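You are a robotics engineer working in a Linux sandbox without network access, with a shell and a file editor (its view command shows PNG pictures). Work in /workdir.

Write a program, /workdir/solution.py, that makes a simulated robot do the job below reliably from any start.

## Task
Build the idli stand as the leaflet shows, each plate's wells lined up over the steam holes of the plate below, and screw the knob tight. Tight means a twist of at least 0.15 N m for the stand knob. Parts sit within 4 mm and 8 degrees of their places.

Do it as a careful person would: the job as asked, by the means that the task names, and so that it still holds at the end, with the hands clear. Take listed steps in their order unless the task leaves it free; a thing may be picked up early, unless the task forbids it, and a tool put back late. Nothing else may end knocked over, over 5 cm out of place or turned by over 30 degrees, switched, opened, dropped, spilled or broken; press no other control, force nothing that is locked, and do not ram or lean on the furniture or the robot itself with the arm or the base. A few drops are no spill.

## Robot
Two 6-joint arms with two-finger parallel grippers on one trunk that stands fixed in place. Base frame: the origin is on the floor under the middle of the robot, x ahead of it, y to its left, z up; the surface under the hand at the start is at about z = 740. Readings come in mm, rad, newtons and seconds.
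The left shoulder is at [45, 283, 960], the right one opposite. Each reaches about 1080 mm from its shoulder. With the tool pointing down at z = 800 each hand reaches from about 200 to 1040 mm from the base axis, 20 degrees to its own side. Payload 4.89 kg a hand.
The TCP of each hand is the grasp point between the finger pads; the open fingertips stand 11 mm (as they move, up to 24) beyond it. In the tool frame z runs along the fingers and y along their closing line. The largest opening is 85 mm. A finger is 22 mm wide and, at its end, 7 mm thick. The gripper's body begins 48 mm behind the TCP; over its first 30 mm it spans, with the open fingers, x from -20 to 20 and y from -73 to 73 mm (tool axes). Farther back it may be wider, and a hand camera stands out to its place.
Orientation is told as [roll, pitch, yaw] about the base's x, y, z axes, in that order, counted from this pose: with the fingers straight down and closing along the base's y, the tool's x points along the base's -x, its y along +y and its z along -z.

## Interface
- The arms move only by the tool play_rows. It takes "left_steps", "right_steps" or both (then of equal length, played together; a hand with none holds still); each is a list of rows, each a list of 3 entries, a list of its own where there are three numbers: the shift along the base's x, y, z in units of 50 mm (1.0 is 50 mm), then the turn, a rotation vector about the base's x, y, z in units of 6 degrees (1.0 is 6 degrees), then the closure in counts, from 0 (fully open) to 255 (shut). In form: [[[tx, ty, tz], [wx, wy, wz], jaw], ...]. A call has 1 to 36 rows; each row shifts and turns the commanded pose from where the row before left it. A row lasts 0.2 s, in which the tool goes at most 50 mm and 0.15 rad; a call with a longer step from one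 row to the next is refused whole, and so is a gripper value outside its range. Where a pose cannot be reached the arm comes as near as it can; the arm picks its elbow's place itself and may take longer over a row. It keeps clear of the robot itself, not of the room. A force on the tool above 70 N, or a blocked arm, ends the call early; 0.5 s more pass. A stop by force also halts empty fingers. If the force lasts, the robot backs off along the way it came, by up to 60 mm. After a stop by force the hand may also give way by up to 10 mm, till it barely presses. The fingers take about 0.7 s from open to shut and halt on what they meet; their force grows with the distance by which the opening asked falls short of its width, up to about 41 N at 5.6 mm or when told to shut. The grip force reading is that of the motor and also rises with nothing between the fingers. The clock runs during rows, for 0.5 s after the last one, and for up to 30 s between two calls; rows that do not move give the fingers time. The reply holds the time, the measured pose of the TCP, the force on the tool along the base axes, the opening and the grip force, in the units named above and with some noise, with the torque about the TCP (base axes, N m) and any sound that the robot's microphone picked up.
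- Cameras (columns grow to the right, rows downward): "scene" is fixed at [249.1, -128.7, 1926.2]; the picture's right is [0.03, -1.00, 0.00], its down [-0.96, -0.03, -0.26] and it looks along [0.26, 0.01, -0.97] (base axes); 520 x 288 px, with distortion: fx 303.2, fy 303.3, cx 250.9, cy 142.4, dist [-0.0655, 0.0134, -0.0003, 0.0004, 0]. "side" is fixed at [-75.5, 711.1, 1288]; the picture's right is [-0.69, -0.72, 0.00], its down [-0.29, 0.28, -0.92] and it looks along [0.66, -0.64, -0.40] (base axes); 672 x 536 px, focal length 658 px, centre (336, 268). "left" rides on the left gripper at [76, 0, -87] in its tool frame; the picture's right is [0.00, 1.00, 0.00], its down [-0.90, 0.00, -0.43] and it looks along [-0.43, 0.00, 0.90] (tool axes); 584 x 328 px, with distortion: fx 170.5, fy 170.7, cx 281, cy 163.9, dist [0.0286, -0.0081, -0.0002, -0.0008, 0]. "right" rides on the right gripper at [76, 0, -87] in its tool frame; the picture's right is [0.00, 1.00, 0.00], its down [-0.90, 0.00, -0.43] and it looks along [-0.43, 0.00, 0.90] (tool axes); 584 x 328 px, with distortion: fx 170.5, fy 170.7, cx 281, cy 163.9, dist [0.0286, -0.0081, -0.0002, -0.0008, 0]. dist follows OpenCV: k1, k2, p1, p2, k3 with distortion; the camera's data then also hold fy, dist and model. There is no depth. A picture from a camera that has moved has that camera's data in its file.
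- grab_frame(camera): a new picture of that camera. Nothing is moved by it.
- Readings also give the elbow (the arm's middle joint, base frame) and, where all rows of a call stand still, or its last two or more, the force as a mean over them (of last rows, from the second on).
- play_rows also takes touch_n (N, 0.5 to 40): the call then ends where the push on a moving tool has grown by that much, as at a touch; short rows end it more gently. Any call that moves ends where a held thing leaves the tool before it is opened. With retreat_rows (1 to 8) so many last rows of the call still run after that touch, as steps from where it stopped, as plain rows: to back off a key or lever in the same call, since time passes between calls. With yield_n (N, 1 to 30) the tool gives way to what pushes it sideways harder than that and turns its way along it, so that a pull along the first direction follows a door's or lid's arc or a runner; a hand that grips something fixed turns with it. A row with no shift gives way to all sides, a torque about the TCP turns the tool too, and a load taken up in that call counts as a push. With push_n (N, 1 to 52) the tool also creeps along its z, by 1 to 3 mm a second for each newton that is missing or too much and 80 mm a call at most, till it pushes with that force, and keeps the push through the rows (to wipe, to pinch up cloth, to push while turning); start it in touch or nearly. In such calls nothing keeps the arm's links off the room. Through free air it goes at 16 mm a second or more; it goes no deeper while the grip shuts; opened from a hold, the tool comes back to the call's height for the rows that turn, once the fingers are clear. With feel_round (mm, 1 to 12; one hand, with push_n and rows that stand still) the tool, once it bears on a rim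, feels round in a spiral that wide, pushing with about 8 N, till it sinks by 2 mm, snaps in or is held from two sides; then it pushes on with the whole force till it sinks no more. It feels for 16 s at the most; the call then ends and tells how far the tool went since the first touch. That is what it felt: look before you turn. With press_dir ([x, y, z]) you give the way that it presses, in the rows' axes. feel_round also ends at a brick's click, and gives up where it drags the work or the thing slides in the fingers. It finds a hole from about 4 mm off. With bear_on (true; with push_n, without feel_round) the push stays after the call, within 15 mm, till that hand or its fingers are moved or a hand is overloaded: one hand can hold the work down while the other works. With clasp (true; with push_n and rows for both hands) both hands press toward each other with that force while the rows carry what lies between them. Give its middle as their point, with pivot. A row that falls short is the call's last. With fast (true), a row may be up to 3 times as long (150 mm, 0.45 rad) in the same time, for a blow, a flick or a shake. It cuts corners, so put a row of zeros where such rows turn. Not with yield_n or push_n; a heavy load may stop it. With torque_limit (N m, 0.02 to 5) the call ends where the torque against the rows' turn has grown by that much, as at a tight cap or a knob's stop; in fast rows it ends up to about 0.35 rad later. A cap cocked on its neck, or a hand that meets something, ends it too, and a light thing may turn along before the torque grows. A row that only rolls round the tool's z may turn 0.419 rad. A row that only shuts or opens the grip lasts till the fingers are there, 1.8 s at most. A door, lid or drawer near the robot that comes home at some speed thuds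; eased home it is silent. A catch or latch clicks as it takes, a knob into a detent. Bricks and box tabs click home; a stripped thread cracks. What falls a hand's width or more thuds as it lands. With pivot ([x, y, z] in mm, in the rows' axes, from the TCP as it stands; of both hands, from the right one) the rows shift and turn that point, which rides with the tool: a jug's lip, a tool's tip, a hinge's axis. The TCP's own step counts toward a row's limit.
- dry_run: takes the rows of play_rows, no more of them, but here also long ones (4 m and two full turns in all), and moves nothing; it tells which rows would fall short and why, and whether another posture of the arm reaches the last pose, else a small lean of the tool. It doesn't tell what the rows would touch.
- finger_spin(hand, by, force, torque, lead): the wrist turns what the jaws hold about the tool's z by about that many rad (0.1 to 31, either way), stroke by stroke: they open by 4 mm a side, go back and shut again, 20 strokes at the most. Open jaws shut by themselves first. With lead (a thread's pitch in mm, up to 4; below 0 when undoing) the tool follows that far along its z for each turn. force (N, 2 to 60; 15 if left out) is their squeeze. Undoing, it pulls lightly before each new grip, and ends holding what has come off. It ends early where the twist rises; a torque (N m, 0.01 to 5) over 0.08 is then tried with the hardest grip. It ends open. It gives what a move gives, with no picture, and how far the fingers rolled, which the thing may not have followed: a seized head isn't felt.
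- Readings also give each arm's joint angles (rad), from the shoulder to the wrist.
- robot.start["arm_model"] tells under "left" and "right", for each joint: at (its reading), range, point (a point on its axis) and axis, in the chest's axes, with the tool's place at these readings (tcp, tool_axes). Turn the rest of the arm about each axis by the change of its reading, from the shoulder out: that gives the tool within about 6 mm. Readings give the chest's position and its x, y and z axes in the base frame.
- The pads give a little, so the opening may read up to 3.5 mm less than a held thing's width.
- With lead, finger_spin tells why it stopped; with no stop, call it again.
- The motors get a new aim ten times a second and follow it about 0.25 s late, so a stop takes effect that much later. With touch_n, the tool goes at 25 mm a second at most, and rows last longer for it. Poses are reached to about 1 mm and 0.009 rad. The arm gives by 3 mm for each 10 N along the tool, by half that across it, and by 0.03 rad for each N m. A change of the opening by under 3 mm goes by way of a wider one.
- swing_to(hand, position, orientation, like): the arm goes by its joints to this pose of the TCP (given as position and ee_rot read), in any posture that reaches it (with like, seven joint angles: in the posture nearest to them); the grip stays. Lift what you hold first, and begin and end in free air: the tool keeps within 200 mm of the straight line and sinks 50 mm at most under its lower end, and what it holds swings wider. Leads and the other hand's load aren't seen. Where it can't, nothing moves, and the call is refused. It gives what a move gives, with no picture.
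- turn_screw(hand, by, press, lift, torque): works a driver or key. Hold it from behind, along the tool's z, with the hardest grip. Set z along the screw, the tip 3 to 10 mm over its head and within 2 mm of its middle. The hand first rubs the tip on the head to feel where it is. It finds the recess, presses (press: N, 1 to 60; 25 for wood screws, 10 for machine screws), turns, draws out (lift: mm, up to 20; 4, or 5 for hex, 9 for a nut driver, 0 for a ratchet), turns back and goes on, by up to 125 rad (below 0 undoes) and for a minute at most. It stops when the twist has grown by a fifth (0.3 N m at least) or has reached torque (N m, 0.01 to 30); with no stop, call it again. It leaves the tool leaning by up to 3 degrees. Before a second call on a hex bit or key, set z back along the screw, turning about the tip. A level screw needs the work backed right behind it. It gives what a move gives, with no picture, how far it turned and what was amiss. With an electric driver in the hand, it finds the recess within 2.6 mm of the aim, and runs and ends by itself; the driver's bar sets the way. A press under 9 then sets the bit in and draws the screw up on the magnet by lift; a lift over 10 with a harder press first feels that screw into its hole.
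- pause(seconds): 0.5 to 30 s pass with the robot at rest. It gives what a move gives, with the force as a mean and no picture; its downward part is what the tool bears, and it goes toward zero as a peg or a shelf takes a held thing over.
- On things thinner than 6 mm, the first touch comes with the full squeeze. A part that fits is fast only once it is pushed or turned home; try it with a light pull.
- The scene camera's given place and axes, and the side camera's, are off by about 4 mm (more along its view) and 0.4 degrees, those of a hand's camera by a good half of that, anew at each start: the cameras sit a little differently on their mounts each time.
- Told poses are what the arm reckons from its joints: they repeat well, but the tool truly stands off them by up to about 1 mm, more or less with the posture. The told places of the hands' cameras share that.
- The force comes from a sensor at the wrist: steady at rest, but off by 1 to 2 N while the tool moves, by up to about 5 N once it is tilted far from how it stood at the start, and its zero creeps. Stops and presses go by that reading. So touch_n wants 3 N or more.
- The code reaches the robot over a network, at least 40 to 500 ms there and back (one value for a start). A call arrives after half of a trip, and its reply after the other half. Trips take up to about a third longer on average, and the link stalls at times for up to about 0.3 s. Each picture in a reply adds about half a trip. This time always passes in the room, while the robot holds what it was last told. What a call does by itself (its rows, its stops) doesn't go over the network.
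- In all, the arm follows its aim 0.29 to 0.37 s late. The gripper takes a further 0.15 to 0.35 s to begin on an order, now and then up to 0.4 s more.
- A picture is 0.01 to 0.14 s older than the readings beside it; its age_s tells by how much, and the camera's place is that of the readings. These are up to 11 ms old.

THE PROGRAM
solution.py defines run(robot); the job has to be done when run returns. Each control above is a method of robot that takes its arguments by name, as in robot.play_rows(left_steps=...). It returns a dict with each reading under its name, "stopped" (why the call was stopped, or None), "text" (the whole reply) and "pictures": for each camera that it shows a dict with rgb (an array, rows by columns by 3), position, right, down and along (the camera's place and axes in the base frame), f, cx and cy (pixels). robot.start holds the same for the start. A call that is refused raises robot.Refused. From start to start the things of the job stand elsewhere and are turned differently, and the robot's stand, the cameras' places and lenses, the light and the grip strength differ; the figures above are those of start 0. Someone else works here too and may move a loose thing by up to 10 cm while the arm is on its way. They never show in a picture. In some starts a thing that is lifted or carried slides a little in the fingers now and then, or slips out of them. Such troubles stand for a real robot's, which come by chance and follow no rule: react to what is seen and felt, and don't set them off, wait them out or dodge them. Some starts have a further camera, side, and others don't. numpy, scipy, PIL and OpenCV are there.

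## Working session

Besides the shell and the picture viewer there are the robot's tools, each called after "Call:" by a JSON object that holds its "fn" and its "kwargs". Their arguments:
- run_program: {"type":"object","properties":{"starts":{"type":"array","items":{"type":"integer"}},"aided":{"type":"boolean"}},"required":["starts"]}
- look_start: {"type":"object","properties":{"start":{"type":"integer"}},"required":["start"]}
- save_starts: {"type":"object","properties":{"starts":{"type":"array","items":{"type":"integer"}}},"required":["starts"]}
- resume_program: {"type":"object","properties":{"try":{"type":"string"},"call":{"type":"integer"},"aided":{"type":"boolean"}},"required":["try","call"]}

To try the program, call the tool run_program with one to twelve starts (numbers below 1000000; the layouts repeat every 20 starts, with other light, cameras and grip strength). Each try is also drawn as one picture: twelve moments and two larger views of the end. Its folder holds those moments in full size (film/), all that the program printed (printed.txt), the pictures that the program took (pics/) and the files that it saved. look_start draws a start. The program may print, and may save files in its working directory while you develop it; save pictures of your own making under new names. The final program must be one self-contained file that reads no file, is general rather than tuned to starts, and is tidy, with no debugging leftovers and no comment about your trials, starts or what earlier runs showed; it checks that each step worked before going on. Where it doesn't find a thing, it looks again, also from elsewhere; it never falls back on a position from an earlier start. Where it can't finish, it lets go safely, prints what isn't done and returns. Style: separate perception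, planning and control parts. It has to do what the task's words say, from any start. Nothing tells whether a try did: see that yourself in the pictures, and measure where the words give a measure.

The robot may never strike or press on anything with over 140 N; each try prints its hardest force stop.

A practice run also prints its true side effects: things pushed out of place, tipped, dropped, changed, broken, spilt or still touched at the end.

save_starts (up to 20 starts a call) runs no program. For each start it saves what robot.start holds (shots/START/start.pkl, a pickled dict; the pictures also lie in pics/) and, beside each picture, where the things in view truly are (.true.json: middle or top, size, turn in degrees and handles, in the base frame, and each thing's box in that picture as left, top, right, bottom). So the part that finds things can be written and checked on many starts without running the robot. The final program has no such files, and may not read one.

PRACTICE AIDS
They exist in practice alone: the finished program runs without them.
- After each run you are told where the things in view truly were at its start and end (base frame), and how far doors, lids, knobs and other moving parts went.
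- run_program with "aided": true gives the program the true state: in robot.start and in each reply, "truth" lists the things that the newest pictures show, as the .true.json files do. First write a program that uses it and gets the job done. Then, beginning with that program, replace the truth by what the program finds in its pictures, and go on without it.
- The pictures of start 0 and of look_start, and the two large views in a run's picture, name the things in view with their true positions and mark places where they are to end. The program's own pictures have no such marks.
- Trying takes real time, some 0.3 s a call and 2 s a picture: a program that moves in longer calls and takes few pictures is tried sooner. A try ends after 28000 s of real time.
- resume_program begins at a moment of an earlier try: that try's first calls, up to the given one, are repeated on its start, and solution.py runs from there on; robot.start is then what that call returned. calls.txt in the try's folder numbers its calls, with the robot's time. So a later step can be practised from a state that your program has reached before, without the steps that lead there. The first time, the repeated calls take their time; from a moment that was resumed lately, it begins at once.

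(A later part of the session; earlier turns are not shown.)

```bash
cd /workdir && cat src/1_perception.py
```

```text
# ======================================================================================================
# Perception
# ======================================================================================================

class Picture:
    """A hand camera's picture, with what is needed to map the room into it."""

    def __init__(self, data, tool, opening, mount):
        self.data = data
        self.tool = tool
        self.told = Pose(np.array(data['position'], float),
                         np.column_stack([data['right'], data['down'], data['along']]))
        self.camera = self.told.nudged(mount)
        self.red, self.green = (data['rgb'][:, :, channel].astype(np.float32) for channel in (0, 1))
        self.clear = np.zeros(self.red.shape, np.float32)
        self.clear[2:-2, 2:-2] = 1
        finger = opening / 2 + 12
        self.hide(tool.place([(x, side * y, z) for side in (-1, 1)
                              for x, y, z in ((14, finger, 27), (20, finger + 35, -25), (20, 80, -48),
                                              (20, 80, -70), (-40, 80, -70))]))

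    def hide(self, points):
        """Rules out what the convex body with these corners covers."""
        cv2.fillConvexPoly(self.clear, cv2.convexHull(np.rint(self.project(points)).astype(np.int32)), 0)

    def without(self, bodies):
        """A copy in which some convex bodies are ruled out."""
        picture = copy(self)
        picture.clear = self.clear.copy()
        for body in bodies:
            picture.hide(body)
        return picture

    def project(self, points, camera=None):
        camera = camera or self.camera
        local = (np.asarray(points, float) - camera.position) @ camera.axes
        x, y = (np.clip(local[..., i] / np.maximum(local[..., 2], 1e-3), -2.1, 2.1) for i in (0, 1))
        k1, k2, p1, p2, k3 = self.data.get('dist', np.zeros(5))
        r2 = np.minimum(x * x + y * y, 4.5)
        gain = 1 + r2 * (k1 + r2 * (k2 + r2 * k3))
        column = x * gain + 2 * p1 * x * y + p2 * (r2 + 2 * x * x)
        row = y * gain + 2 * p2 * x * y + p1 * (r2 + 2 * y * y)
        return np.stack([self.data['f'] * column + self.data['cx'],
                         self.data.get('fy', self.data['f']) * row + self.data['cy']], -1)

    def sample(self, points, *images):
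        """Whether each point of a two-dimensional array is in clear view, and the images' values there."""
        pixels = self.project(points).astype(np.float32)
        seen = cv2.remap(self.clear, pixels, None, cv2.INTER_NEAREST) > 0
        return [seen] + [cv2.remap(image, pixels, None, cv2.INTER_CUBIC, borderMode=cv2.BORDER_REPLICATE)
                         for image in images]

    def grain(self, points):
        """How many mm of a level surface one pixel covers at these points."""
        offset = np.asarray(points) - self.camera.position
        depth = np.maximum(offset @ self.camera.axes[:, 2], 1.0)
        return depth / self.data['f'] * np.sqrt(depth / np.maximum(-offset[..., 2], 1.0))

    def greyness(self):
        """0 on the table's red, 1 on what has no colour, whatever the light."""
        redness = (self.red - self.green) / (self.red + self.green + 8)
        table = redness[(redness > 0.17) & (self.clear > 0)]
        typical = np.median(table) if table.size > 500 else 0.3
        return np.clip((0.85 * typical - redness) / (0.85 * typical - 0.08), 0, 1).astype(np.float32)


def grid(half, step):
    """Points on a square round the origin of the x-y plane; x grows with the first index."""
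    count = int(round(half / step))
    x, y = np.mgrid[-count:count + 1, -count:count + 1] * float(step)
    return np.stack([x, y, np.zeros_like(x)], -1)


def summits(score, least, spacing):
    """The indices of a map's local maxima."""
    return np.argwhere((score > least) & (score == ndimage.maximum_filter(score, spacing)))


def mean_under(kernel, image, seen):
    """The mean of the seen part of a map under a kernel, and the share of the kernel that is seen."""
    kernel = kernel.astype(np.float32) / kernel.sum()
    share = cv2.filter2D(seen.astype(np.float32), -1, kernel, borderType=cv2.BORDER_CONSTANT)
    total = cv2.filter2D((image * seen).astype(np.float32), -1, kernel, borderType=cv2.BORDER_CONSTANT)
    return total / np.maximum(share, 1e-3), share


# ---- Finding parts on the table ----------------------------------------------------------------------

MAP_STEP = 2.0


def annulus(*bands):
    radius = np.linalg.norm(grid(max(outer for _, outer in bands), MAP_STEP), axis=-1)
    return np.any([(inner <= radius) & (radius <= outer) for inner, outer in bands], axis=0)


# For each kind: the height to look at, where it is grey, where the table shows round it,
# the least contrast between the two, and the coarsest pixel that still shows it.
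SIGNATURES = {
    PLATE: (RIM_TOP, annulus((0, 20), (82, 92)), annulus((94, 104)), 0.68, 7.0),
    FOOT: (RING_TOP, annulus((66, 78)), annulus((56, 65), (79, 87)), 0.5, 5.5),
    KNOB: (22.0, annulus((0, 15)), annulus((18, 26)), 0.62, 4.5),
    SPACER: (SPACER.height, annulus((0, 9)), annulus((11, 19)), 0.5, 4.0),
}


@dataclass
class Sighting:
    kind: Kind
    position: np.ndarray
    score: float
    grain: float


def sight_parts(picture, kind, centre, reach, fallen=False):
    """All parts of a kind that the picture shows within reach of a point on the table."""
    height, inside, outside, least, coarsest = SIGNATURES[kind]
    if fallen:
        height, least = 0.7 * height, 0.75 * least
    points = grid(reach + kind.radius + 20, MAP_STEP) + centre + height * UP
    seen, grey, red, green = picture.sample(points, picture.greyness(), picture.red, picture.green)
    (inner, inner_share), (outer, outer_share) = (mean_under(k, grey, seen) for k in (inside, outside))
    grain = picture.grain(points)
    small = kind.radius < 30
    fits = (inner_share > (0.9 if small and not fallen else 0.55)) & (outer_share > 0.45) & (grain < coarsest)
    if small:
        image = green if kind is SPACER else red
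        ratio = mean_under(inside, image, seen)[0] / np.maximum(mean_under(outside, image, seen)[0], 1)
        fits &= (outer < 0.3) & (ratio > 1.2 if kind is SPACER else ratio < 0.95)
    if kind is SPACER and not fallen:
        bore, face = (mean_under(annulus(band), green, seen)[0] for band in ((0, 2), (4, 7.5)))
        fits &= ndimage.binary_dilation(bore < 0.93 * face)
    score = np.where(fits & (gap(points, centre) < reach), inner - outer, 0)
    found = [Sighting(kind, points[i, j] - height * UP, score[i, j], grain[i, j])
             for i, j in summits(score, least, 15)]
    if kind is SPACER:
        found = [s for s in found if not sight_parts(picture, KNOB, s.position, 22)]
    return found


def hidden_by_rod(picture, sighting, foot):
    """Whether the sighting is only the bright rod, seen against the table."""
    rod = picture.project(foot + np.linspace(0, ROD_TOP, 60)[:, None] * UP)
    spot = picture.project(sighting.position + SIGNATURES[sighting.kind][0] * UP)
    return np.linalg.norm(rod - spot, axis=1).min() < 6


def merge_sightings(sightings):
    """One position for each thing that was sighted, the surest first."""
    groups = []
    for sighting in sorted(sightings, key=lambda s: s.grain):
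        for group in groups:
            if gap(group[0].position, sighting.position) < max(16, sighting.kind.radius):
                group.append(sighting)
                break
        else:
            groups.append([sighting])
    groups.sort(key=lambda group: -sum(s.score / s.grain for s in group))
    return [np.average([s.position for s in group], axis=0, weights=[s.score / s.grain ** 3 for s in group])
            for group in groups]


def map_room(pictures, table_z):
    """The table's bounds (least and greatest x and y) and the pose of the leaflet's front edge, or None."""
    step = 4.0
    points = grid(900, step)[85:-45] + (650, 0, table_z)
    total, weight = np.zeros(points.shape[:2]), np.zeros(points.shape[:2])
    for picture in pictures:
        seen, grey = picture.sample(points, picture.greyness())
        trust = seen / picture.grain(points) ** 2
        total += trust * grey
        weight += trust
    seen = weight > 0
    grey = total / np.maximum(weight, 1e-9)
    labels, _ = ndimage.label(ndimage.binary_opening(seen & (grey < 0.5), iterations=3))
    top = points[labels == np.argmax(np.bincount(labels.ravel())[1:]) + 1]
    bounds = top[:, :2].min(0), top[:, :2].max(0)

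    best, leaflet = 0.0, None
    for yaw in np.radians(np.arange(-15, 16, 3)):
        local = grid(LEAFLET_WIDTH / 2 + 60, step) @ turn(yaw * UP)
        depth, front, along = np.abs([local[..., 0] - 10, local[..., 0] + 10, local[..., 1]])
        sheet = mean_under((depth < 9) & (along < LEAFLET_WIDTH / 2), grey, seen)
        before = mean_under((front < 9) & (along < LEAFLET_WIDTH / 2), grey, seen)
        beside = mean_under((depth < 9) & (np.abs(along - LEAFLET_WIDTH / 2 - 25) < 20), grey, seen)
        score = (sheet[0] - np.maximum(before[0], 0.8 * beside[0])) * (sheet[1] > 0.7) * (before[1] > 0.7)
        score *= points[..., 0] < bounds[1][0] - 80
        if score.max() > max(best, 0.5):
            best, leaflet = score.max(), Pose.level(points[np.unravel_index(score.argmax(), score.shape)], yaw)
    return bounds, leaflet


# ---- Measuring parts closely -------------------------------------------------------------------------

def dark_spots(picture, plate, half, least=0.006):
    """A map of how much each place on a plate's sheet looks like a steam hole, its step, and its peaks' places."""
    step = 0.75
    points = grid(half, step) + SHEET_TOP * UP
    seen, green = picture.sample(plate.place(points), picture.green)
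    shade = np.log(np.maximum(green, 0) + 15)
    xx, xy, yy = (ndimage.gaussian_filter(shade, 2.2, order=order) for order in ((2, 0), (1, 1), (0, 2)))
    hollow = 2.2 ** 2 * ((xx + yy) / 2 - np.hypot((xx - yy) / 2, xy)) * ndimage.binary_erosion(seen, iterations=4)
    bowl = xx + yy
    peaks = []
    for i, j in summits(hollow, least, 7):
        patch = bowl[i - 3:i + 4, j - 3:j + 4]
        weight = np.maximum(patch - 0.55 * patch.max(), 0)
        peaks.append(points[i, j] + step * np.append(np.array(ndimage.center_of_mass(weight)) - 3, 0))
    return np.clip(hollow, 0, 0.04), step, plate.place(np.reshape(peaks, (-1, 3)))


def match_holes(picture, plate, spots, tolerance):
    """The holes of a plate in this pose that have a dark spot near them, and those spots' pixels."""
    holes, spots = plate.place(HOLES), picture.project(spots)
    distance = np.linalg.norm(picture.project(holes)[:, None] - spots[None], axis=2)
    near = distance.min(1) < np.maximum(tolerance / picture.grain(holes), 0.7)
    return HOLES[near], spots[distance.argmin(1)[near]]


ON_A_LEVEL = np.array([0, 0, 0.4, 60, 60, 0])      # how firmly a fit keeps each of a pose's six numbers
IN_THE_HAND = np.array([0, 0, 0, 3, 1, 0])
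ANY_WAY = np.zeros(6)


def measure_plate(picture, guess, reach=18.0, firmness=ON_A_LEVEL):
    """A plate's pose from its steam holes, with the holes used and their pixels; None if it isn't there."""
    hollow, step, spots = dark_spots(picture, guess, 84 + reach)
    if len(spots) < 6:
        return None
    middle, span = len(hollow) // 2, int(reach / step)
    best, plate = -1.0, None
    for yaw in np.radians(np.arange(-45, 45, 1.5)):
        corners = np.rint((HOLES @ turn(yaw * UP).T)[:, :2] / step).astype(int) + middle - span
        votes = sum(hollow[i:i + 2 * span + 1, j:j + 2 * span + 1] for i, j in corners)
        if votes.max() > best:
            shift = (np.array(np.unravel_index(votes.argmax(), votes.shape)) - span) * step
            best, plate = votes.max(), guess.nudged([*shift, 0, 0, 0, yaw])
    start = plate
    for tolerance in (3.5, 2.5, 1.5, 1.0):
        holes, pixels = match_holes(picture, plate, spots, tolerance)
        if len(holes) < 8:
            return None
        fit = least_squares(lambda change: np.append(picture.project(start.nudged(change).place(holes)) - pixels,
                                                     firmness * change),
                            np.zeros(6), loss='soft_l1', f_scale=0.2, x_scale=[1, 1, 1, 0.01, 0.01, 0.01])
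        plate = start.nudged(fit.x)
    return plate, holes, pixels


def plate_on_seat(picture, seat):
    """The pose of a level plate at a seat's height and no more than a hand's width from it, or None."""
    for reach in (18, 120):
        found = measure_plate(picture, seat, reach)
        if found and abs(found[0].position[2] - seat.position[2]) < 5:
            pose, holes, _ = found
            if len(holes) >= max(11, 0.7 * picture.sample(pose.place([HOLES]))[0].sum()):
                return pose
    return None


def calibrate(views, plate):
    """How the camera sits on its mount, and the plate's pose, from several (picture, holes, pixels)."""
    def errors(x):
        pose = plate.nudged([*x[6:9], 0, 0, x[9]])
        return np.concatenate([(picture.project(pose.place(holes), picture.told.nudged(x[:6])) - pixels).ravel()
                               for picture, holes, pixels in views] + [0.15 * x[:3], 60 * x[3:6]])

    fit = least_squares(errors, np.zeros(10), loss='soft_l1', f_scale=0.3,
                        x_scale=[1, 1, 1, 0.01, 0.01, 0.01, 1, 1, 1, 0.01])
    return fit.x[:6], plate.nudged([*fit.x[6:9], 0, 0, fit.x[9]]), np.sqrt(np.mean(fit.fun ** 2))


def circle(radius, height, angles, outward=1):
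    """Points of a level circle, and the level directions in which they face the table."""
    return radius * unit(angles) + np.multiply.outer(height * np.ones_like(angles), UP), outward * unit(angles)


def ring(radius, height):
    return circle(radius, height, np.radians(np.arange(0, 360, 10)))[0]


def drum(radius, bottom, top):
    """The corners of an upright cylinder."""
    return np.vstack([ring(radius, bottom), ring(radius, top)])


def outline(kind, pose, eye):
    """A part's edges against the table as seen from the eye: points and their normals, in its own frame."""
    if kind is FOOT:
        angles = np.radians(np.arange(0, 360, 4))
        edges = [circle(FOOT.radius, RING_TOP, angles),
                 circle(RING_INNER, RING_TOP, angles[np.abs(wrap(angles, QUARTER)) > 0.22], -1)]
        for spoke in np.arange(4) * QUARTER:
            for side in (-1, 1):
                normal = side * unit(spoke + QUARTER)
                points = np.arange(26, 60, 6)[:, None] * unit(spoke) + SPOKE_HALF_WIDTH * normal + RING_TOP * UP
                edges.append((points, np.tile(normal, (len(points), 1))))
        return [np.concatenate(column) for column in zip(*edges)]
    angles = np.radians(np.arange(0, 360, 1 if kind is PLATE else 7.5))
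    if kind is KNOB:
        facing = unit(angles) @ pose.inverse().place(eye) > KNOB_HEAD_RADIUS
        return circle(KNOB_HEAD_RADIUS, np.where(facing, KNOB_HEAD_BOTTOM, KNOB_HEAD_TOP), angles)
    return circle(kind.radius, RIM_TOP if kind is PLATE else kind.height, angles)


def measure_outline(picture, kind, guess, reaches):
    """A level part's pose from its edges, and the shares of them that fit and that are in view."""
    image = picture.green - (0.6 if kind is SPACER else 1.0) * picture.red
    pose = guess
    for reach in reaches:
        local, facing = outline(kind, pose, picture.camera.position)
        points, normals = pose.place(local), facing @ pose.axes.T
        blur = max(0.4, 0.6 * np.median(picture.grain(points)))
        steps = np.arange(-reach - 3 * blur, reach + 3 * blur, 0.1)
        seen, profile = picture.sample(points[:, None] + steps[None, :, None] * normals[:, None], image)
        drop = -ndimage.gaussian_filter1d(profile, blur / 0.1, axis=1, order=1) * (np.abs(steps) <= reach)
        offsets, strength, seen = steps[drop.argmax(1)], drop.max(1) * blur / 0.1, seen.all(1)
        usable = seen & (strength > 3.0)
        if usable.sum() < 12:
            return pose, 0.0, seen.mean()
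        spin = np.cross(local, facing)[:, 2]
        model = np.column_stack([facing[:, :2], spin, np.ones(len(spin))])[usable]
        fit = least_squares(lambda x: np.append(model @ x - offsets[usable], [0.1 * x[0], 0.1 * x[1], x[2], x[3]]),
                            np.zeros(4), loss='cauchy', f_scale=max(0.5, reach / 4))
        pose = pose.nudged([*fit.x[:2], 0, 0, 0, fit.x[2]])
    return pose, np.sum(np.abs(fit.fun[:-4]) < 1.2) / seen.sum(), seen.mean()


def spoke_direction(picture, position):
    angles = np.radians(np.arange(360))
    points = position + RING_TOP * UP + np.arange(26, 60, 4)[:, None, None] * unit(angles)
    seen, grey = picture.sample(points, picture.greyness())
    return np.angle(np.sum(seen * (grey - grey[seen].mean()) * np.exp(4j * angles))) / 4


def measure(picture, kind, position):
    """The exact pose of an upright part that stands near this position, or None."""
    if kind is PLATE:
        found = measure_plate(picture, Pose.level(position))
        return found and Pose.level([*found[0].position[:2], position[2]], found[0].yaw)
    yaw = spoke_direction(picture, position) if kind is FOOT else 0.0
    pose, fitting, seen = measure_outline(picture, kind, Pose.level(position, yaw), (6, 4, 2.5, 2))
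    return pose if fitting > 0.55 and seen > 0.4 else None


def stands_at(picture, part):
    """Whether a close picture shows a part just where it is thought to be."""
    if part.kind is not KNOB:
        pose = measure(picture, part.kind, part.position)
        return bool(pose) and gap(pose.position, part.position) < 5
    across = np.array([-24, -9, 0, 9, 24])[:, None, None] * picture.camera.axes[:, 0]
    points = part.position + KNOB_HEAD_TOP * UP + across + grid(2, 1).reshape(1, -1, 3)
    redness = picture.sample(points, picture.red - picture.green)[1].mean(1)
    return redness[1:4].max() < 0.4 * redness[[0, 4]].max() and redness[[0, 4]].min() > redness[1:4].max()


# ---- Telling how a small part lies -------------------------------------------------------------------

KNOB_PIECES = (drum(8.7, 0, 10), np.vstack([ring(8.7, 10), drum(14.7, 13, KNOB_HEAD_TOP)]))


def shown_pieces(part, eye):
    """The corners of the convex pieces of a small part that stand out against the table."""
    if part.kind is KNOB:
        return [part.pose.place(piece) for piece in KNOB_PIECES]
    ends = part.pose.place([ring(SPACER.radius, 0), ring(SPACER.radius, SPACER.height)])
    if abs(part.pose.axes[2, 2]) > 0.5:
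        return [ends[np.argmax(ends[:, 0, 2])]]
    normals = ring(1, 0) @ part.pose.axes.T      # bright steel is grey only where it doesn't mirror the table
    ray = (part.middle - eye) / np.linalg.norm(part.middle - eye)
    facing = normals @ ray
    return [ends[:, (facing < 0.05) & (ray[2] - 2 * facing * normals[:, 2] > -0.3)].reshape(-1, 3)]


class Silhouette:
    """The piece of a picture round a small part, as a map of what is part and what is table."""
    FINER = 3

    def __init__(self, picture, kind, spot):
        self.picture = picture
        corners = picture.project(spot + drum(kind.radius + 17, 0, kind.height))
        self.origin = np.clip(corners.min(0), 0, np.array(picture.red.shape[::-1]) - 4).astype(int)
        far = np.maximum(corners.max(0).astype(int), self.origin + 4)
        window = np.s_[self.origin[1]:far[1], self.origin[0]:far[0]]
        self.seen = picture.clear[window]
        if kind is KNOB:
            redness = cv2.GaussianBlur(picture.red - picture.green, (0, 0), 0.7)[window]
            table = max(np.percentile(redness, 75), 10)
            self.cover = np.clip((0.45 * table - redness) / (0.25 * table), 0, 1)
            self.cover *= picture.green[window] < 2 * np.percentile(picture.green[window], 40)
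        else:
            self.cover = picture.greyness()[window]

    def agreement(self, part):
        """What the part in this pose and the map have in common, and what they cover in all."""
        height, width = self.cover.shape
        mask = np.zeros((height * self.FINER, width * self.FINER), np.uint8)
        for piece in shown_pieces(part, self.picture.camera.position):
            pixels = (self.picture.project(piece) - self.origin + 0.5) * self.FINER - 0.5
            cv2.fillConvexPoly(mask, cv2.convexHull(np.rint(pixels * 16).astype(np.int32)), 255, cv2.LINE_8, 4)
        drawn = cv2.resize(mask, (width, height), interpolation=cv2.INTER_AREA).astype(np.float32) / 255
        near = self.seen * (cv2.blur(drawn, (9, 9)) > 0)
        return 2 * np.sum(near * drawn * self.cover), np.sum(near * (drawn ** 2 + self.cover ** 2))


def fit_small_part(pictures, kind, spot):
    """The resting poses of a spacer or knob near a spot that fit the pictures: (fit from 0 to 1, part), best first."""
    views = [Silhouette(picture, kind, spot) for picture in pictures]

    def placed(x, tilt):
        return Part.resting(kind, spot + (x[0], x[1], 0), turn(x[2] / 10 * UP) @ turn([0, tilt, 0]))

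    def misfit(x, tilt):
        shared, covered = np.sum([view.agreement(placed(x, tilt)) for view in views], axis=0)
        return 1 - shared / (covered + 10)

    results = []
    for tilt in (0, QUARTER, np.pi) if kind is KNOB else (0, QUARTER):
        headings = np.arange(0, 2 * np.pi if kind is KNOB else np.pi, np.pi / 4) if tilt == QUARTER else [0]
        starts = [min(((x, y, 10 * heading) for x in (-6, 0, 6) for y in (-6, 0, 6)), key=lambda x: misfit(x, tilt))
                  for heading in headings]
        best = min((minimize(misfit, start, (tilt,), 'Nelder-Mead', options=dict(
            initial_simplex=start + 2.5 * np.eye(4, 3), xatol=0.1, fatol=0.001)) for start in starts),
            key=lambda fit: fit.fun)
        results.append((1 - best.fun, placed(best.x * (1, 1, tilt == QUARTER), tilt)))
    return sorted(results, key=lambda result: -result[0])


# ---- Finding parts that have fallen onto other things ------------------------------------------------

def guess_plates(picture, centre):
    """Poses, however tilted, of plates near a point that would explain three clusters of dark spots; best first."""
    spots = dark_spots(picture, Pose.level(centre + 15 * UP), 230, 0.045)[2]
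    if len(spots) < 12:
        return []
    labels = fclusterdata(spots, 18, 'distance')
    clusters = [spots[labels == label].mean(0) for label in np.unique(labels) if 4 <= np.sum(labels == label) <= 8]
    model, guesses = HOLES.reshape(4, 6, 3).mean(1)[:3], []
    for a, b, c in permutations(clusters, 3):
        if np.cross(b - a, c - b)[2] > 0 and max(gap(a, b), gap(b, c)) < 190:
            rays = picture.camera.inverse().place([a, b, c])
            _, turns, shifts = cv2.solveP3P(model, rays[:, :2] / rays[:, 2:], np.eye(3), None, cv2.SOLVEPNP_AP3P)
            poses = [picture.camera @ Pose(shift.ravel(), turn(vector.ravel()))
                     for vector, shift in zip(turns, shifts) if np.isfinite([vector, shift]).all()]
            guesses += [(len(match_holes(picture, pose, spots, 3.0)[0]), pose) for pose in poses
                        if pose.tilt < 1.25 and -20 < pose.position[2] - centre[2] < 150]
    return [pose for count, pose in sorted(guesses, key=lambda guess: -guess[0])[:12] if count >= 12]


def find_plates(pictures, centre):
    """The poses of the plates near a point on the table, however they lie; the surest first."""
    found = []
    for picture in pictures:
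        fits = []
        for guess in guess_plates(picture, centre):
            if all(np.linalg.norm(guess.position - pose.position) > 25 for pose, _, _ in fits):
                fit = measure_plate(picture, guess, 5, ANY_WAY)
                fits += [fit] if fit and len(fit[1]) >= 17 else []
        found += [(len(holes) - np.mean(picture.grain(pose.place(holes))), pose) for pose, holes, _ in fits]
    plates = []
    for _, pose in sorted(found, key=lambda entry: -entry[0]):
        if all(np.linalg.norm(pose.position - other.position) > 25 for other in plates):
            plates.append(pose)
    return plates


def floor_height(kind, points):
    """The height of the foot's or a plate's upper face at some points of its own frame."""
    if kind is FOOT:
        return np.full(len(points), RING_TOP / 2)
    inside = np.minimum(gap(points[:, None], WELLS).min(1) / WELL_RADIUS, 1)
    return WELL_FLOOR + (SHEET_TOP - WELL_FLOOR) * inside ** 2


def own_edges(kind):
    """Points along the edges that the bare foot or a bare plate shows from above."""
    angles = np.radians(np.arange(0, 360, 0.5))
    if kind is FOOT:
        rings = [circle(radius, z, angles)[0] for radius in (FOOT.radius, RING_INNER) for z in (0, RING_TOP)]
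        spoke = np.array([(x, side * SPOKE_HALF_WIDTH, z) for x in np.arange(-RING_INNER, RING_INNER)
                          for side in (-1, 1) for z in (0, RING_TOP)])
        return np.vstack([*rings, spoke, spoke[:, [1, 0, 2]]])
    rings = [circle(PLATE.radius - inset, z, angles)[0] for inset, z in ((0, RIM_TOP), (3, RIM_TOP), (6, SHEET_TOP))]
    return np.vstack([*rings, *(well + circle(WELL_RADIUS, SHEET_TOP, angles)[0] for well in WELLS),
                      *(hole + ring(1.5, 0) for hole in HOLES)])


class StrayEdges:
    """The sharp edges in a picture of the foot or a plate that are not that thing's own."""

    def __init__(self, picture, support):
        self.picture = picture
        hub = drum(15, RING_TOP, FOOT.height) if support.kind is FOOT else drum(11, SHEET_TOP, PLATE.height + 1)
        free = picture.without([support.pose.place(hub)]).clear
        for pixel in np.rint(picture.project(support.pose.place(own_edges(support.kind)))).astype(int):
            cv2.circle(free, pixel.tolist(), 1, 0, -1)
        shade = np.log(picture.green + 15)
        shade -= 0.8 * ndimage.gaussian_filter(shade, 2.5)
        slopes = [ndimage.gaussian_filter(shade, 0.6, order=order) for order in ((0, 1), (1, 0))]
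        self.maps = np.dstack([free * slopes[0], free * slopes[1], free])

    def along_outline(self, corners, middles):
        """For a convex body at each of some nearby places: the shares of its outline with an edge, and in view."""
        centre = middles.mean(0)
        hull = cv2.convexHull(self.picture.project(centre + corners).astype(np.float32))[:, 0]
        hull = np.vstack([hull, hull[:1]])
        lengths = np.append(0, np.cumsum(np.linalg.norm(np.diff(hull, axis=0), axis=1)))
        points = np.column_stack([np.interp(np.linspace(0, lengths[-1], 33), lengths, column) for column in hull.T])
        along = np.diff(points, axis=0)
        normals = along[:, ::-1] * (1, -1) / np.maximum(np.linalg.norm(along, axis=1, keepdims=True), 1e-6)
        pixels = points[:-1] + along / 2 + (self.picture.project(middles) - self.picture.project(centre))[:, None]
        values = cv2.remap(self.maps, pixels.astype(np.float32), None, cv2.INTER_LINEAR)
        return np.minimum(np.abs((values[..., :2] * normals).sum(-1)) / 0.12, 1).mean(1), values[..., 2].mean(1)


def find_perched(pictures, support, kind):
    """Ways in which a spacer or knob might lie on the foot or a plate: (how well the pictures bear it out, part)."""
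    views = [StrayEdges(picture, support) for picture in pictures]
    corners = (np.vstack(KNOB_PIECES) if kind is KNOB else drum(kind.radius, 0, kind.height)) - kind.height / 2 * UP
    attitudes = [turn(QUARTER * unit(angle)) for angle in np.linspace(0, np.pi * (1 + (kind is KNOB)), 12, False)]
    attitudes += [np.eye(3), turn([np.pi, 0, 0])] if kind is KNOB else [np.eye(3)]
    cells, found = grid(90, 18).reshape(-1, 3), []
    for cell in cells[np.abs(gap(cells, HUB) - 51) < 37]:
        points = cell + grid(9, 1.5).reshape(-1, 3)
        middles = support.pose.place(points + np.outer(floor_height(support.kind, points) + kind.radius, UP))
        for axes in attitudes:
            edged, seen = np.mean([view.along_outline(corners @ axes.T, middles) for view in views], axis=0)
            score = edged / (seen + 0.25)
            pose = Pose(middles[score.argmax()] - kind.height / 2 * axes[:, 2], axes)
            found.append((score.max(), Part(kind, pose, perched=True)))
    return found
```

```bash
cd /workdir && cat src/2_planning.py
```

```text
# ======================================================================================================
# Planning
# ======================================================================================================

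SIDES = ('right', 'left')
MIRROR = {'right': np.array([1.0, 1.0, 1.0]), 'left': np.array([1.0, -1.0, 1.0])}
ARM_BASE = np.array([60.0, -420.0, 960.0])     # of the right arm; the left one is its mirror image
UPPER_ARM, FOREARM, WRIST_OFFSET, WRIST_LINK, TOOL_LENGTH = 425.0, 392.0, 134.0, 100.0, 242.0
HOUSING_RADIUS, NEAREST_WRIST = 52.0, 200.0
JOINT_RANGES = np.array([(-2.8, 2.8), (-1.5, 1.8), (0.3, 2.6), (-1.0, 4.6), (0.3, 2.8), (-2.9, 2.9)])
FINGERS_DOWN = np.diag([-1.0, 1.0, -1.0])
FINGERTIP, FINGER_HALF_WIDTH = 24.0, 11.0
CAMERA = np.array([76.0, 0.0, -87.0])

# A leaning hand keeps its body beside the rod, so it can take a part all the way down to its seat.
LEAN = np.radians(30)
TRAVEL_HEIGHT = 200.0      # of the TCP over the table: every load then clears the rod
KNOB_GRIP_HEIGHT = 162.0   # of the upright hand that turns the knob
MOST_CROSSING = 330.0      # over the middle line, to keep clear of the resting arm
STROKE = 2.75              # the wrist rolls this far to either side
HEADINGS = np.radians(np.arange(-135, 136, 15))

# The middle plate's wells go over the holes of the one below. The top plate gets a lead, as the knob drags it.
PLATE_TURNS = {3: QUARTER / 2, 5: np.radians(1.5)}

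# The hand with half open fingers as balls in the tool frame: x, y, z, radius.
HAND = np.array([(x, side * y, z, radius) for side in (-1, 1) for x, y, z, radius in (
    (6, 25, 19, 7), (-6, 25, 19, 7), (0, 27, 2, 13), (0, 30, -18, 16), (0, 48, -35, 20), (0, 52, -62, 24))]
    + [(0, 0, -75, 36), (0, 0, -110, 46), (0, 0, -150, 48), (0, 0, -195, 50), (0, 0, -242, 62),
       (45, 0, -105, 24), (80, 0, -93, 28)], float)
HAND_BEHIND_FINGERS = HAND[HAND[:, 2] < -30]
CARRIED_PLATE = np.array([(*(80 * unit(angle) + 14 * UP), 13) for angle in np.radians(np.arange(0, 360, 15))])


def tool_pose(position, heading, lean):
    """The hand pointing down and leaning so that its fingers reach out along the heading."""
    return Pose(np.array(position, float), turn(heading * UP) @ turn([0, -lean, 0]) @ FINGERS_DOWN)


def grip_pose(kind, position, heading):
    return tool_pose(position - kind.grip_back * unit(heading) + kind.grip_height * UP, heading, LEAN)


def attitude(tool):
    """Roll, pitch and heading of a tool pose."""
    return Rotation.from_matrix(tool.axes @ FINGERS_DOWN).as_euler('xyz')


def easy_heading(side, position):
    """The heading at which the arm's last joint is in the middle of its range."""
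    x, y, _ = position * MIRROR[side] - ARM_BASE
    return MIRROR[side][1] * (np.arctan2(y, x) - np.arcsin(min(1.0, WRIST_OFFSET / np.hypot(x, y))))


def solve_arm(side, tool):
    """With the elbow up: how far the joints stay from their limits, and the middles of the wrist's housings."""
    across, _, along = (tool.axes * MIRROR[side][:, None]).T
    wrist = tool.position * MIRROR[side] - TOOL_LENGTH * along - ARM_BASE
    radius = np.hypot(wrist[0], wrist[1])
    pan = np.arctan2(wrist[1], wrist[0]) - np.arcsin(min(1.0, WRIST_OFFSET / radius))
    out, sideways = unit(pan), unit(pan + QUARTER)
    link = np.cross(along, sideways)
    link /= np.linalg.norm(link)
    joint = wrist - WRIST_LINK * link
    ahead, high = joint @ out, joint[2]
    cosine = (ahead ** 2 + high ** 2 - UPPER_ARM ** 2 - FOREARM ** 2) / (2 * UPPER_ARM * FOREARM)
    elbow = np.arccos(np.clip(cosine, -1, 1))
    shoulder = np.arctan2(ahead, high) - np.arctan2(FOREARM * np.sin(elbow), UPPER_ARM + FOREARM * cosine)
    angles = np.array([pan, shoulder, elbow - max(0.0, cosine - 1),
                       shoulder + elbow + QUARTER - np.arctan2(link @ out, link[2]), np.arccos(along @ sideways),
                       np.arctan2(across @ np.cross(link, along), -across @ link)])
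    margin = min(*(angles - JOINT_RANGES[:, 0]), *(JOINT_RANGES[:, 1] - angles), (radius - NEAREST_WRIST) / 50)
    return margin, (ARM_BASE + joint - np.outer((0, 0.5, 1), WRIST_OFFSET * sideways)) * MIRROR[side]


def joint_margin(side, tool):
    """Below zero where the arm can't have this tool pose."""
    return solve_arm(side, tool)[0]


def backed_off(tool):
    return tool.nudged([0, 0, -20, 0, 0, 0])


@dataclass
class World:
    """What is known of the table and the things on it."""
    table_z: float = TABLE_GUESS
    bounds: tuple = (np.array([200.0, -800.0]), np.array([1200.0, 700.0]))
    leaflet: Pose = None
    stand: Part = None                            # its yaw is that of the first plate's wells
    stack: list = field(default_factory=list)     # the kinds that are on the rod, from below
    loose: list = field(default_factory=list)
    hand: np.ndarray = field(default_factory=HAND.copy)     # as much of it as has to keep clear of things

    def seat(self, level):
        """Where the part of this level rests on the rod."""
        kind = BUILD_ORDER[level]
        height = ROD_TOP - KNOB_FREE_FALL if kind is KNOB else FOOT.height + SPACER.height * level - kind.mouth
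        return Pose.level([*self.stand.position[:2], self.table_z + height],
                          self.stand.pose.yaw + PLATE_TURNS.get(level, 0.0))

    def top_plate_level(self):
        return max((level for level, kind in enumerate(self.stack) if kind is PLATE), default=None)

    def missing(self, kind):
        """How many parts of this kind are not accounted for."""
        return BUILD_ORDER.count(kind) - self.stack.count(kind) - sum(part.kind is kind for part in self.loose)

    def lacking(self):
        """The kinds of which a part is not accounted for."""
        return [FOOT] * (self.stand is None) + [kind for kind in (PLATE, KNOB, SPACER) if self.missing(kind)]

    def supports(self):
        """The things that a small part may have fallen onto."""
        top = self.top_plate_level()
        return [self.stand if top is None else Part(PLATE, self.seat(top)),
                *(part for part in self.loose if part.kind is PLATE and part.upright)]

    def columns(self, without):
        """The things on the table as upright cylinders: x, y, radius, height."""
        found = [(*part.middle[:2], part.kind.radius + 4 * (not part.upright), 2 * (part.middle[2] - self.table_z))
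                 for part in self.loose if part not in without]
        if self.stand is not None and self.stand not in without:
            axis, top = self.stand.position[:2], self.top_plate_level()
            found.append((*axis, FOOT.radius, FOOT.height) if top is None else
                         (*axis, PLATE.radius, self.seat(top).position[2] - self.table_z + PLATE.height))
            found.append((*axis, KNOB.radius, ROD_TOP + 19) if KNOB in self.stack else (*axis, 3, ROD_TOP))
        return np.reshape(found, (-1, 4))

    def clearance(self, centres, radii, without=()):
        """The least distance between some balls and the things, the walls and the robot's chest."""
        columns = self.columns(without)
        outside = gap(centres[:, None], columns[None]) - columns[:, 2]
        above = centres[:, 2:] - self.table_z - columns[:, 3]
        distances = [*np.where((outside > 0) & (above > 0), np.hypot(outside, above), np.maximum(outside, above)).T,
                     self.bounds[1][0] - centres[:, 0], centres[:, 1] - self.bounds[0][1] + 150, centres[:, 0] - 130]
        if self.leaflet is not None:
            depth, along, height = self.leaflet.inverse().place(centres).T
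            distances.append(np.max([np.abs(along) - LEAFLET_WIDTH / 2 - 15, height - LEAFLET_HEIGHT,
                                     height * np.sin(LEAFLET_LEAN) - (depth + 5) * np.cos(LEAFLET_LEAN)], axis=0))
        return np.min(np.array(distances) - radii)

    def room(self, side, tool, plate=None, without=()):
        """The clearance of an arm's wrist and hand, and of a plate that it holds in this pose in its tool frame."""
        housings = solve_arm(side, tool)[1]
        centres = np.vstack([tool.place(self.hand[:, :3]), housings])
        radii = np.append(self.hand[:, 3], [HOUSING_RADIUS] * len(housings))
        if plate is not None:
            centres = np.vstack([centres, (tool @ plate).place(CARRIED_PLATE[:, :3])])
            radii = np.append(radii, CARRIED_PLATE[:, 3])
        return self.clearance(centres, radii, without)

    def leaflet_bodies(self):
        """The corners of the leaflet, if there is one, as a convex body."""
        corners = [(4 + height * np.tan(LEAFLET_LEAN), side * LEAFLET_WIDTH / 2, height)
                   for side in (-1, 1) for height in (0, LEAFLET_HEIGHT)]
        return [] if self.leaflet is None else [self.leaflet.place(corners)]

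    def large_bodies(self):
        """The corners of the plates, the stand and the leaflet, each as a convex body."""
        small = [part for part in self.loose if part.kind is not PLATE]
        return [np.vstack([ring(radius * (0.85 if radius == PLATE.radius else 1), 0),
                           ring(radius + 1.5, height - 6 * (radius == PLATE.radius))]) + (x, y, self.table_z)
                for x, y, radius, height in self.columns(small)] + self.leaflet_bodies()

    def on_table(self, point):
        return np.array([point[0], point[1], self.table_z])

    def has_on_table(self, position, radius=0.0):
        return np.all(self.bounds[0] + radius < position[:2]) and np.all(position[:2] < self.bounds[1] - radius)

    def is_free(self, position, radius, without=()):
        """Whether a disc at this position lies on the table and meets nothing."""
        columns = self.columns(without)
        if not self.has_on_table(position, radius) or np.any(gap(columns, position) < columns[:, 2] + radius):
            return False
        if self.leaflet is None:
            return True
        depth, along, _ = self.leaflet.inverse().place(position)
        return depth < -radius or abs(along) > LEAFLET_WIDTH / 2 + 15 + radius

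    def free_spots(self, near, radius, without=(), step=25):
        """Places on the table with this much room round them, the nearest first."""
        spots = grid(600, step).reshape(-1, 3) + self.on_table(near)
        return (spot for spot in spots[np.argsort(gap(spots, near))] if self.is_free(spot, radius, without))

    def supposing(self, **changes):
        return World(**{**vars(self), **changes})


def descent_cost(world, side, tool, without, plate=None):
    """How awkward it is to go straight down to a tool pose from the travel height; infinite if it can't be."""
    poses = [tool.at_height(z) for z in np.linspace(tool.position[2], world.table_z + TRAVEL_HEIGHT, 5)]
    margin = min(joint_margin(side, pose) for pose in (poses[0], poses[-1], backed_off(poses[-1])))
    crossing = max(0.0, MIRROR[side][1] * tool.position[1])
    if margin < 0 or crossing > MOST_CROSSING:
        return np.inf
    room = min(world.room(side, pose, plate, without) for pose in poses)
    if room < 4:
        return np.inf
    twist = wrap(attitude(tool)[2] - easy_heading(side, tool.position))
    return 0.4 * twist ** 2 + 0.15 / (margin + 0.1) + 15 / min(room, 40) + crossing / 500


def grip_cost(world, side, kind, position, heading, without):
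    tool = grip_pose(kind, position, heading)
    return descent_cost(world, side, tool, without, tool.inverse() @ Pose.level(position) if kind is PLATE else None)


def grip_options(world, side, kind, position, without):
    """(cost, heading) for each way in which this arm can hold a part at this position."""
    options = [(grip_cost(world, side, kind, position, heading, without), heading)
               for heading in HEADINGS + easy_heading(side, position)]
    return sorted(option for option in options if np.isfinite(option[0]))


@dataclass(order=True)
class Transfer:
    """A way to take a part elsewhere: the arm, and its tool's poses at the two ends."""
    cost: float
    side: str
    pick: Pose = field(compare=False)
    put: Pose = field(compare=False)

    def resembles(self, other):
        return (self.side == other.side and gap(self.pick.position, other.pick.position) < 10
                and np.abs(self.pick.axes - other.pick.axes).max() < 0.15)


def plan_fitting(world, part, seat, without):
    """The ways to take an upright part to its seat on the stand, best first. A plate gets the seat's yaw."""
    kind, plans = part.kind, []
    for side in SIDES:
        picks = grip_options(world, side, kind, part.position, without)
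        if kind is PLATE:
            pairs = [(cost + grip_cost(world, side, kind, seat.position, put, (part, world.stand)), pick, put)
                     for cost, pick in picks for put in pick + seat.yaw - part.pose.yaw + QUARTER * np.arange(4)]
        else:
            puts = grip_options(world, side, kind, seat.position, (part, world.stand)) if picks else []
            pairs = [(cost + put_cost, pick, put) for cost, pick in picks[:3] for put_cost, put in puts[:3]]
        plans += [Transfer(cost, side, grip_pose(kind, part.position, pick), grip_pose(kind, seat.position, put))
                  for cost, pick, put in pairs if np.isfinite(cost)]
    return sorted(plans)


def can_be_fitted(world, part):
    """Whether one arm can bring this part onto the stand at whichever level takes its kind."""
    levels = [level for level, kind in enumerate(BUILD_ORDER) if kind is part.kind and level >= len(world.stack)]
    return part.upright and all(
        plan_fitting(world.supposing(stack=list(BUILD_ORDER[:level])), part, world.seat(level), (part,))
        for level in levels)


def screwing_side(world):
    """The arm that can best roll its upright hand all round the knob, or None."""
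    position = np.array([*world.stand.position[:2], world.table_z + KNOB_GRIP_HEIGHT])
    costs = {side: max(descent_cost(world, side, tool_pose(position, easy_heading(side, position) + roll, 0),
                                    (world.stand,)) for roll in np.linspace(-STROKE, STROKE, 9))
             for side in SIDES}
    best = min(costs, key=costs.get)
    return best if np.isfinite(costs[best]) else None


def stand_is_workable(world):
    """Whether there is room for the plates where the stand is, and both arms can do their share there."""
    if not world.is_free(world.stand.position, PLATE.radius + 6, (world.stand,)) or screwing_side(world) is None:
        return False
    for part in world.loose:
        sides = [side for side in SIDES if grip_options(world, side, part.kind, part.position, (part, world.stand))]
        ends = [world.seat(level).position for level in (0, 6)]
        if sides and not any(all(len(grip_options(world, side, SPACER, end, (part, world.stand))) >= 3
                                 for end in ends) for side in sides):
            return False
    return True


def plan_stand_move(world):
    """The ways to take the stand by its rod to the nearest place where it is workable."""
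    stand = world.stand
    above = max(0.0, FOOT.height + SPACER.height * len(world.stack) + 29 - FOOT.grip_height) * UP
    grips = [(cost, side, heading) for side in SIDES
             for cost, heading in grip_options(world, side, FOOT, stand.position + above, (stand,))]
    for spot in world.free_spots(stand.position, PLATE.radius + 15, (stand,), step=15):
        if gap(spot, stand.position) > 300 or KNOB in world.stack:
            break
        if stand_is_workable(world.supposing(stand=Part(FOOT, Pose.level(spot, stand.pose.yaw)))):
            plans = [Transfer(cost + grip_cost(world, side, FOOT, spot + above, heading, (stand,)), side,
                              grip_pose(FOOT, stand.position + above, heading), grip_pose(FOOT, spot + above, heading))
                     for cost, side, heading in grips]
            if any(np.isfinite(plan.cost) for plan in plans):
                return sorted(plan for plan in plans if np.isfinite(plan.cost))
    return []


def plan_turning(world, plate, angle):
    """The ways to turn the top plate where it sits."""
    plans = [Transfer(cost + grip_cost(world, side, PLATE, plate.position, heading + angle, (world.stand,)), side,
                      grip_pose(PLATE, plate.position, heading), grip_pose(PLATE, plate.position, heading + angle))
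             for side in SIDES for cost, heading in grip_options(world, side, PLATE, plate.position, (world.stand,))]
    return sorted(plan for plan in plans if np.isfinite(plan.cost))


def low_grip(part, heading, lean, shift=0.0, spare=2.5):
    """The hand at a small part, with the fingers as far down as what it rests on lets them go."""
    depth = rest_height(part.kind, part.pose.axes) - spare - FINGER_HALF_WIDTH * abs(np.sin(lean))
    tips = part.middle + shift * unit(heading) - depth * UP
    return tool_pose(tips, heading, lean).nudged([0, 0, 0.5 - FINGERTIP, 0, 0, 0])


def axis_heading(part):
    """The direction in which the top of a lying part points; None if the part stands on an end."""
    axis = part.pose.axes[:, 2]
    return np.arctan2(axis[1], axis[0]) if abs(axis[2]) < 0.5 else None


def righting_grips(part):
    """Grips from which the hand can tip a fallen small part a quarter turn toward upright; with its axes then."""
    top = axis_heading(part)
    if top is None:
        downs = np.radians(np.arange(0, 360, 30))
    else:
        downs = [top + np.pi, top] if part.kind is SPACER else [top + np.pi]
    for down in downs:
        axes = turn(QUARTER * unit(down + QUARTER)) @ part.pose.axes
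        for lean in np.radians((30, 38, 52, 60)):
            shift = rest_height(part.kind, axes) - 2.5 - FINGER_HALF_WIDTH * np.cos(lean)
            flip = lean > QUARTER / 2     # at the steeper of its two leans the hand has its camera on top
            sign = -1 if flip else 1
            yield low_grip(part, down + flip * np.pi, sign * lean, sign * shift), axes


def plain_grips(part):
    """Grips for moving a part without tipping it, though a plate is levelled; with its axes then."""
    headings = np.radians(np.arange(0, 360, 15))
    if part.kind is PLATE:
        tools = (part.pose @ grip_pose(PLATE, np.zeros(3), heading) for heading in headings)
        return [(tool, np.eye(3)) for tool in tools if abs(tool.axes[2, 1]) < 0.35 and tool.axes[2, 2] < -0.5]
    top = axis_heading(part)
    return [(low_grip(part, heading, lean), part.pose.axes)
            for heading in (headings if top is None else top + QUARTER * np.arange(4)) for lean in (LEAN, 0, -LEAN)]


def rough_grips(part):
    """Grips for getting a small part out of a tight spot, though it may turn in the fingers; with its axes."""
    return [(low_grip(part, heading, lean, spare=5), part.pose.axes)
            for heading in np.radians(np.arange(0, 360, 15)) for lean in np.radians((30, 15, 0, -15, -30))]


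def can_be_righted(world, part):
    return any(descent_cost(world, side, tool, (part,)) < 2.5 for tool, _ in righting_grips(part) for side in SIDES)


def plan_put(world, part, side, pick, axes):
    """The cost and the tool pose for setting a gripped part down, with these axes, at a better place nearby."""
    kind, hold = part.kind, pick.inverse() @ part.pose
    others = [other for other in world.loose if other is not part]
    leaving = () if world.lacking() else (part,)     # what is lacking may lie hidden where the part is now
    spots = (spot for spot in world.free_spots(part.middle, max(75, kind.radius + 30), leaving, step=50)
             if gap(spot, world.stand.position) > PLATE.radius + kind.radius + 70)
    for spot in islice(spots, 120):
        options = []
        for spin in np.radians(np.arange(0, 360, 30)):
            moved = Part.resting(kind, spot, turn(spin * UP) @ axes)
            put = moved.pose @ hold.inverse()
            if kind is SPACER and moved.pose.tilt > 3:
                moved = Part(kind, Pose.level(spot))
            options.append((descent_cost(world, side, put, (part,), hold if kind is PLATE else None), put, moved))
        for cost, put, moved in sorted(options, key=lambda option: option[0])[:1 if moved.upright else 6]:
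            then = world.supposing(loose=others + [moved])
            if cost < 2.5 and (can_be_fitted(then, moved) if moved.upright else can_be_righted(then, moved)):
                return cost, put
    return np.inf, None


def plan_with_grips(world, part, grips, penalty):
    """For each arm, the ways to move a part with the two best of some grips."""
    at_foot = world.top_plate_level() is None and gap(part.middle, world.stand.position) < FOOT.radius + 35
    near = world.supposing(hand=HAND_BEHIND_FINGERS) if part.perched or at_foot else world
    plans = []
    for side in SIDES:
        picks = [(descent_cost(near, side, tool, (part,)), tool, axes) for tool, axes in grips]
        for cost, tool, axes in sorted(picks, key=lambda pick: pick[0])[:2]:
            put_cost, put = plan_put(world, part, side, tool, axes) if np.isfinite(cost) else (np.inf, None)
            if put is not None:
                plans.append(Transfer(penalty + cost + put_cost, side, tool, put))
    return plans


def plan_rearranging(world, part):
    """The ways to stand a part up, or else to move it to where it can be stood up or fetched; best first."""
    if part.kind is PLATE:
        return sorted(plan_with_grips(world, part, plain_grips(part), 0))
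    plans = []
    if not part.perched and gap(part.middle, world.stand.position) > FOOT.radius + 35:
        plans += plan_with_grips(world, part, [] if part.upright else list(righting_grips(part)), 0)
        plans += plan_with_grips(world, part, plain_grips(part), 10)
    return sorted(plans or plan_with_grips(world, part, rough_grips(part), 0))


def clearing_moves(world):
    """The things that may have to be moved before the work goes on, with the ways to do it; the most urgent first."""
    fallen = sorted((part for part in world.loose if not part.upright), key=lambda part: -part.middle[2])
    yield from ((part, plan_rearranging(world, part)) for part in fallen)
    cramped = not stand_is_workable(world)
    if cramped and not world.stack:
        yield world.stand, plan_stand_move(world)
    awkward = [part for part in world.loose if part.upright and not can_be_fitted(world, part)]
    yield from ((part, plan_rearranging(world, part)) for part in awkward)
    if cramped and world.stack:
        yield world.stand, plan_stand_move(world)
    for plate in world.loose:
        if plate.kind is PLATE and any(part.kind is not PLATE and gap(part.middle, plate.middle) < PLATE.radius + 35
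                                       for part in fallen + awkward):
            yield plate, plan_rearranging(world, plate)


def way_out(world, plate):
    """The shift that frees a loose plate whose rim may be tucked under one on the stand."""
    top, axis = world.top_plate_level(), world.stand.position
    rim = plate.pose.place(ring(PLATE.radius, RIM_TOP))
    under = [] if top is None else rim[rim[:, 2] < world.seat(top).position[2] + SHEET_TOP]
    overlap = max([0.0, *(PLATE.radius + 6 - gap(point, axis) for point in under)])
    return overlap * (plate.position - axis) * (1, 1, 0) / gap(plate.position, axis) + 3 * UP


def blend(side, start, goal, pace):
    """Evenly spaced poses from start (left out) to goal; the hand turns the way that its wrist allows."""
    ends = []
    for pose in (start, goal):
        angles, easy = attitude(pose), easy_heading(side, pose.position)
        ends.append([*pose.position, *angles[:2], easy + wrap(angles[2] - easy)])
    change = np.subtract(ends[1], ends[0])
    count = int(np.ceil(max(np.linalg.norm(change[:3]) / pace, np.abs(change[3:]).sum() / 0.14, 1e-6)))
    return [Pose(row[:3], Rotation.from_euler('xyz', row[3:]).as_matrix() @ FINGERS_DOWN)
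            for row in np.linspace(ends[0], ends[1], count + 1)[1:]]


def plan_routes(world, side, start, goal, plate=None):
    """Lists of poses that lead through free air from one raised tool pose to another, the simplest first."""
    middle = (start.position + goal.position) / 2
    home = np.array([520.0, -300.0, world.table_z + TRAVEL_HEIGHT + 60]) * MIRROR[side]
    detours = [[]] + [[tool_pose(via, easy_heading(side, via), np.clip(-attitude(start)[1], 0, LEAN))]
                      for via in (middle - (80, 0, 0), middle + (80, 0, 0), middle - (160, 0, -60), home)]
    first, last = ([tool_pose(pose.position, attitude(pose)[2], 0)] for pose in (start, goal))
    least_room = min(8, world.room(side, start, plate) - 1, world.room(side, goal, plate) - 1)
    least_margin = min(-0.1, joint_margin(side, start) - 0.05)
    for before, after in (([], []), (first, []), ([], last), (first, last)):
        for detour in detours:
            stops = [start, *before, *detour, *after, goal]
            route = [pose for a, b in zip(stops, stops[1:]) for pose in blend(side, a, b, 40)]
            if all(joint_margin(side, pose) > least_margin and world.room(side, pose, plate) > least_room
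                   for pose in route):
                yield route


def beside(world, side, tool, coming_from, plate):
    """A pose next to this one, from which the camera sees what is under it past a held plate."""
    across = 110 * unit(attitude(tool)[2] + QUARTER)
    options = [pose for pose in (tool.shifted(across), tool.shifted(-across))
               if joint_margin(side, pose) > 0.05 and world.room(side, pose, plate) > 10
               and MIRROR[side][1] * pose.position[1] < MOST_CROSSING]
    return min(options, key=lambda pose: gap(pose.position, coming_from.position), default=tool)


def viewing_poses(world, side, spot, count):
    """Raised tool poses that show a spot on the table from sides as far apart as the arm allows."""
    options = [tool_pose([*(spot + ahead * unit(heading))[:2], world.table_z + TRAVEL_HEIGHT], heading, lean)
               for heading in HEADINGS[1:-1] + easy_heading(side, spot) for ahead, lean in ((-25, LEAN), (30, 0))]
    costs = [descent_cost(world, side, tool, ()) for tool in options]
    options = [options[i] for i in np.argsort(costs) if np.isfinite(costs[i])]
    chosen = options[:1]
    while len(chosen) < min(count, len(options)):
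        chosen.append(max(options, key=lambda tool: min(np.linalg.norm(tool.place(CAMERA) - other.place(CAMERA))
                                                        for other in chosen)))
    return chosen


def spread(views):
    """How far apart the camera's places are in some tool poses, in all."""
    eyes = [tool.place(CAMERA) for tool in views]
    return sum(np.linalg.norm(a - b) for a, b in combinations(eyes, 2)) if eyes else -np.inf


def survey_poses(side, table_z, again):
    """Tool poses from which a hand's camera sees its half of the table."""
    rows = (-90, -520) if again else (-300,)
    return [tool_pose(np.array([x, y, table_z + 330]) * MIRROR[side], 0, np.radians(lean))
            for y in rows for x, lean in ((450, -12), (580, 3), (660, 25))]


def resting_pose(side, table_z):
    return tool_pose(np.array([450, -560, table_z + 330]) * MIRROR[side], 0, 0)


def calibration_poses(world, side, plate):
    """Tool poses that show a plate from several sides and heights, as far as the arm can have them."""
    poses = []
    for roll, lean, ahead, rise in ((0, 0, 35, 60), (-1.5, 0, 45, 0), (-0.6, LEAN, -5, 0), (0.6, LEAN, -5, 0),
                                    (1.5, 0, 45, 0)):
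        heading = easy_heading(side, plate.position) + roll
        tool = tool_pose(plate.position + ahead * unit(heading) + (TRAVEL_HEIGHT + rise) * UP, heading, lean)
        if joint_margin(side, tool) > 0.05 and world.room(side, tool) > 15:
            poses.append(tool)
    return poses
```

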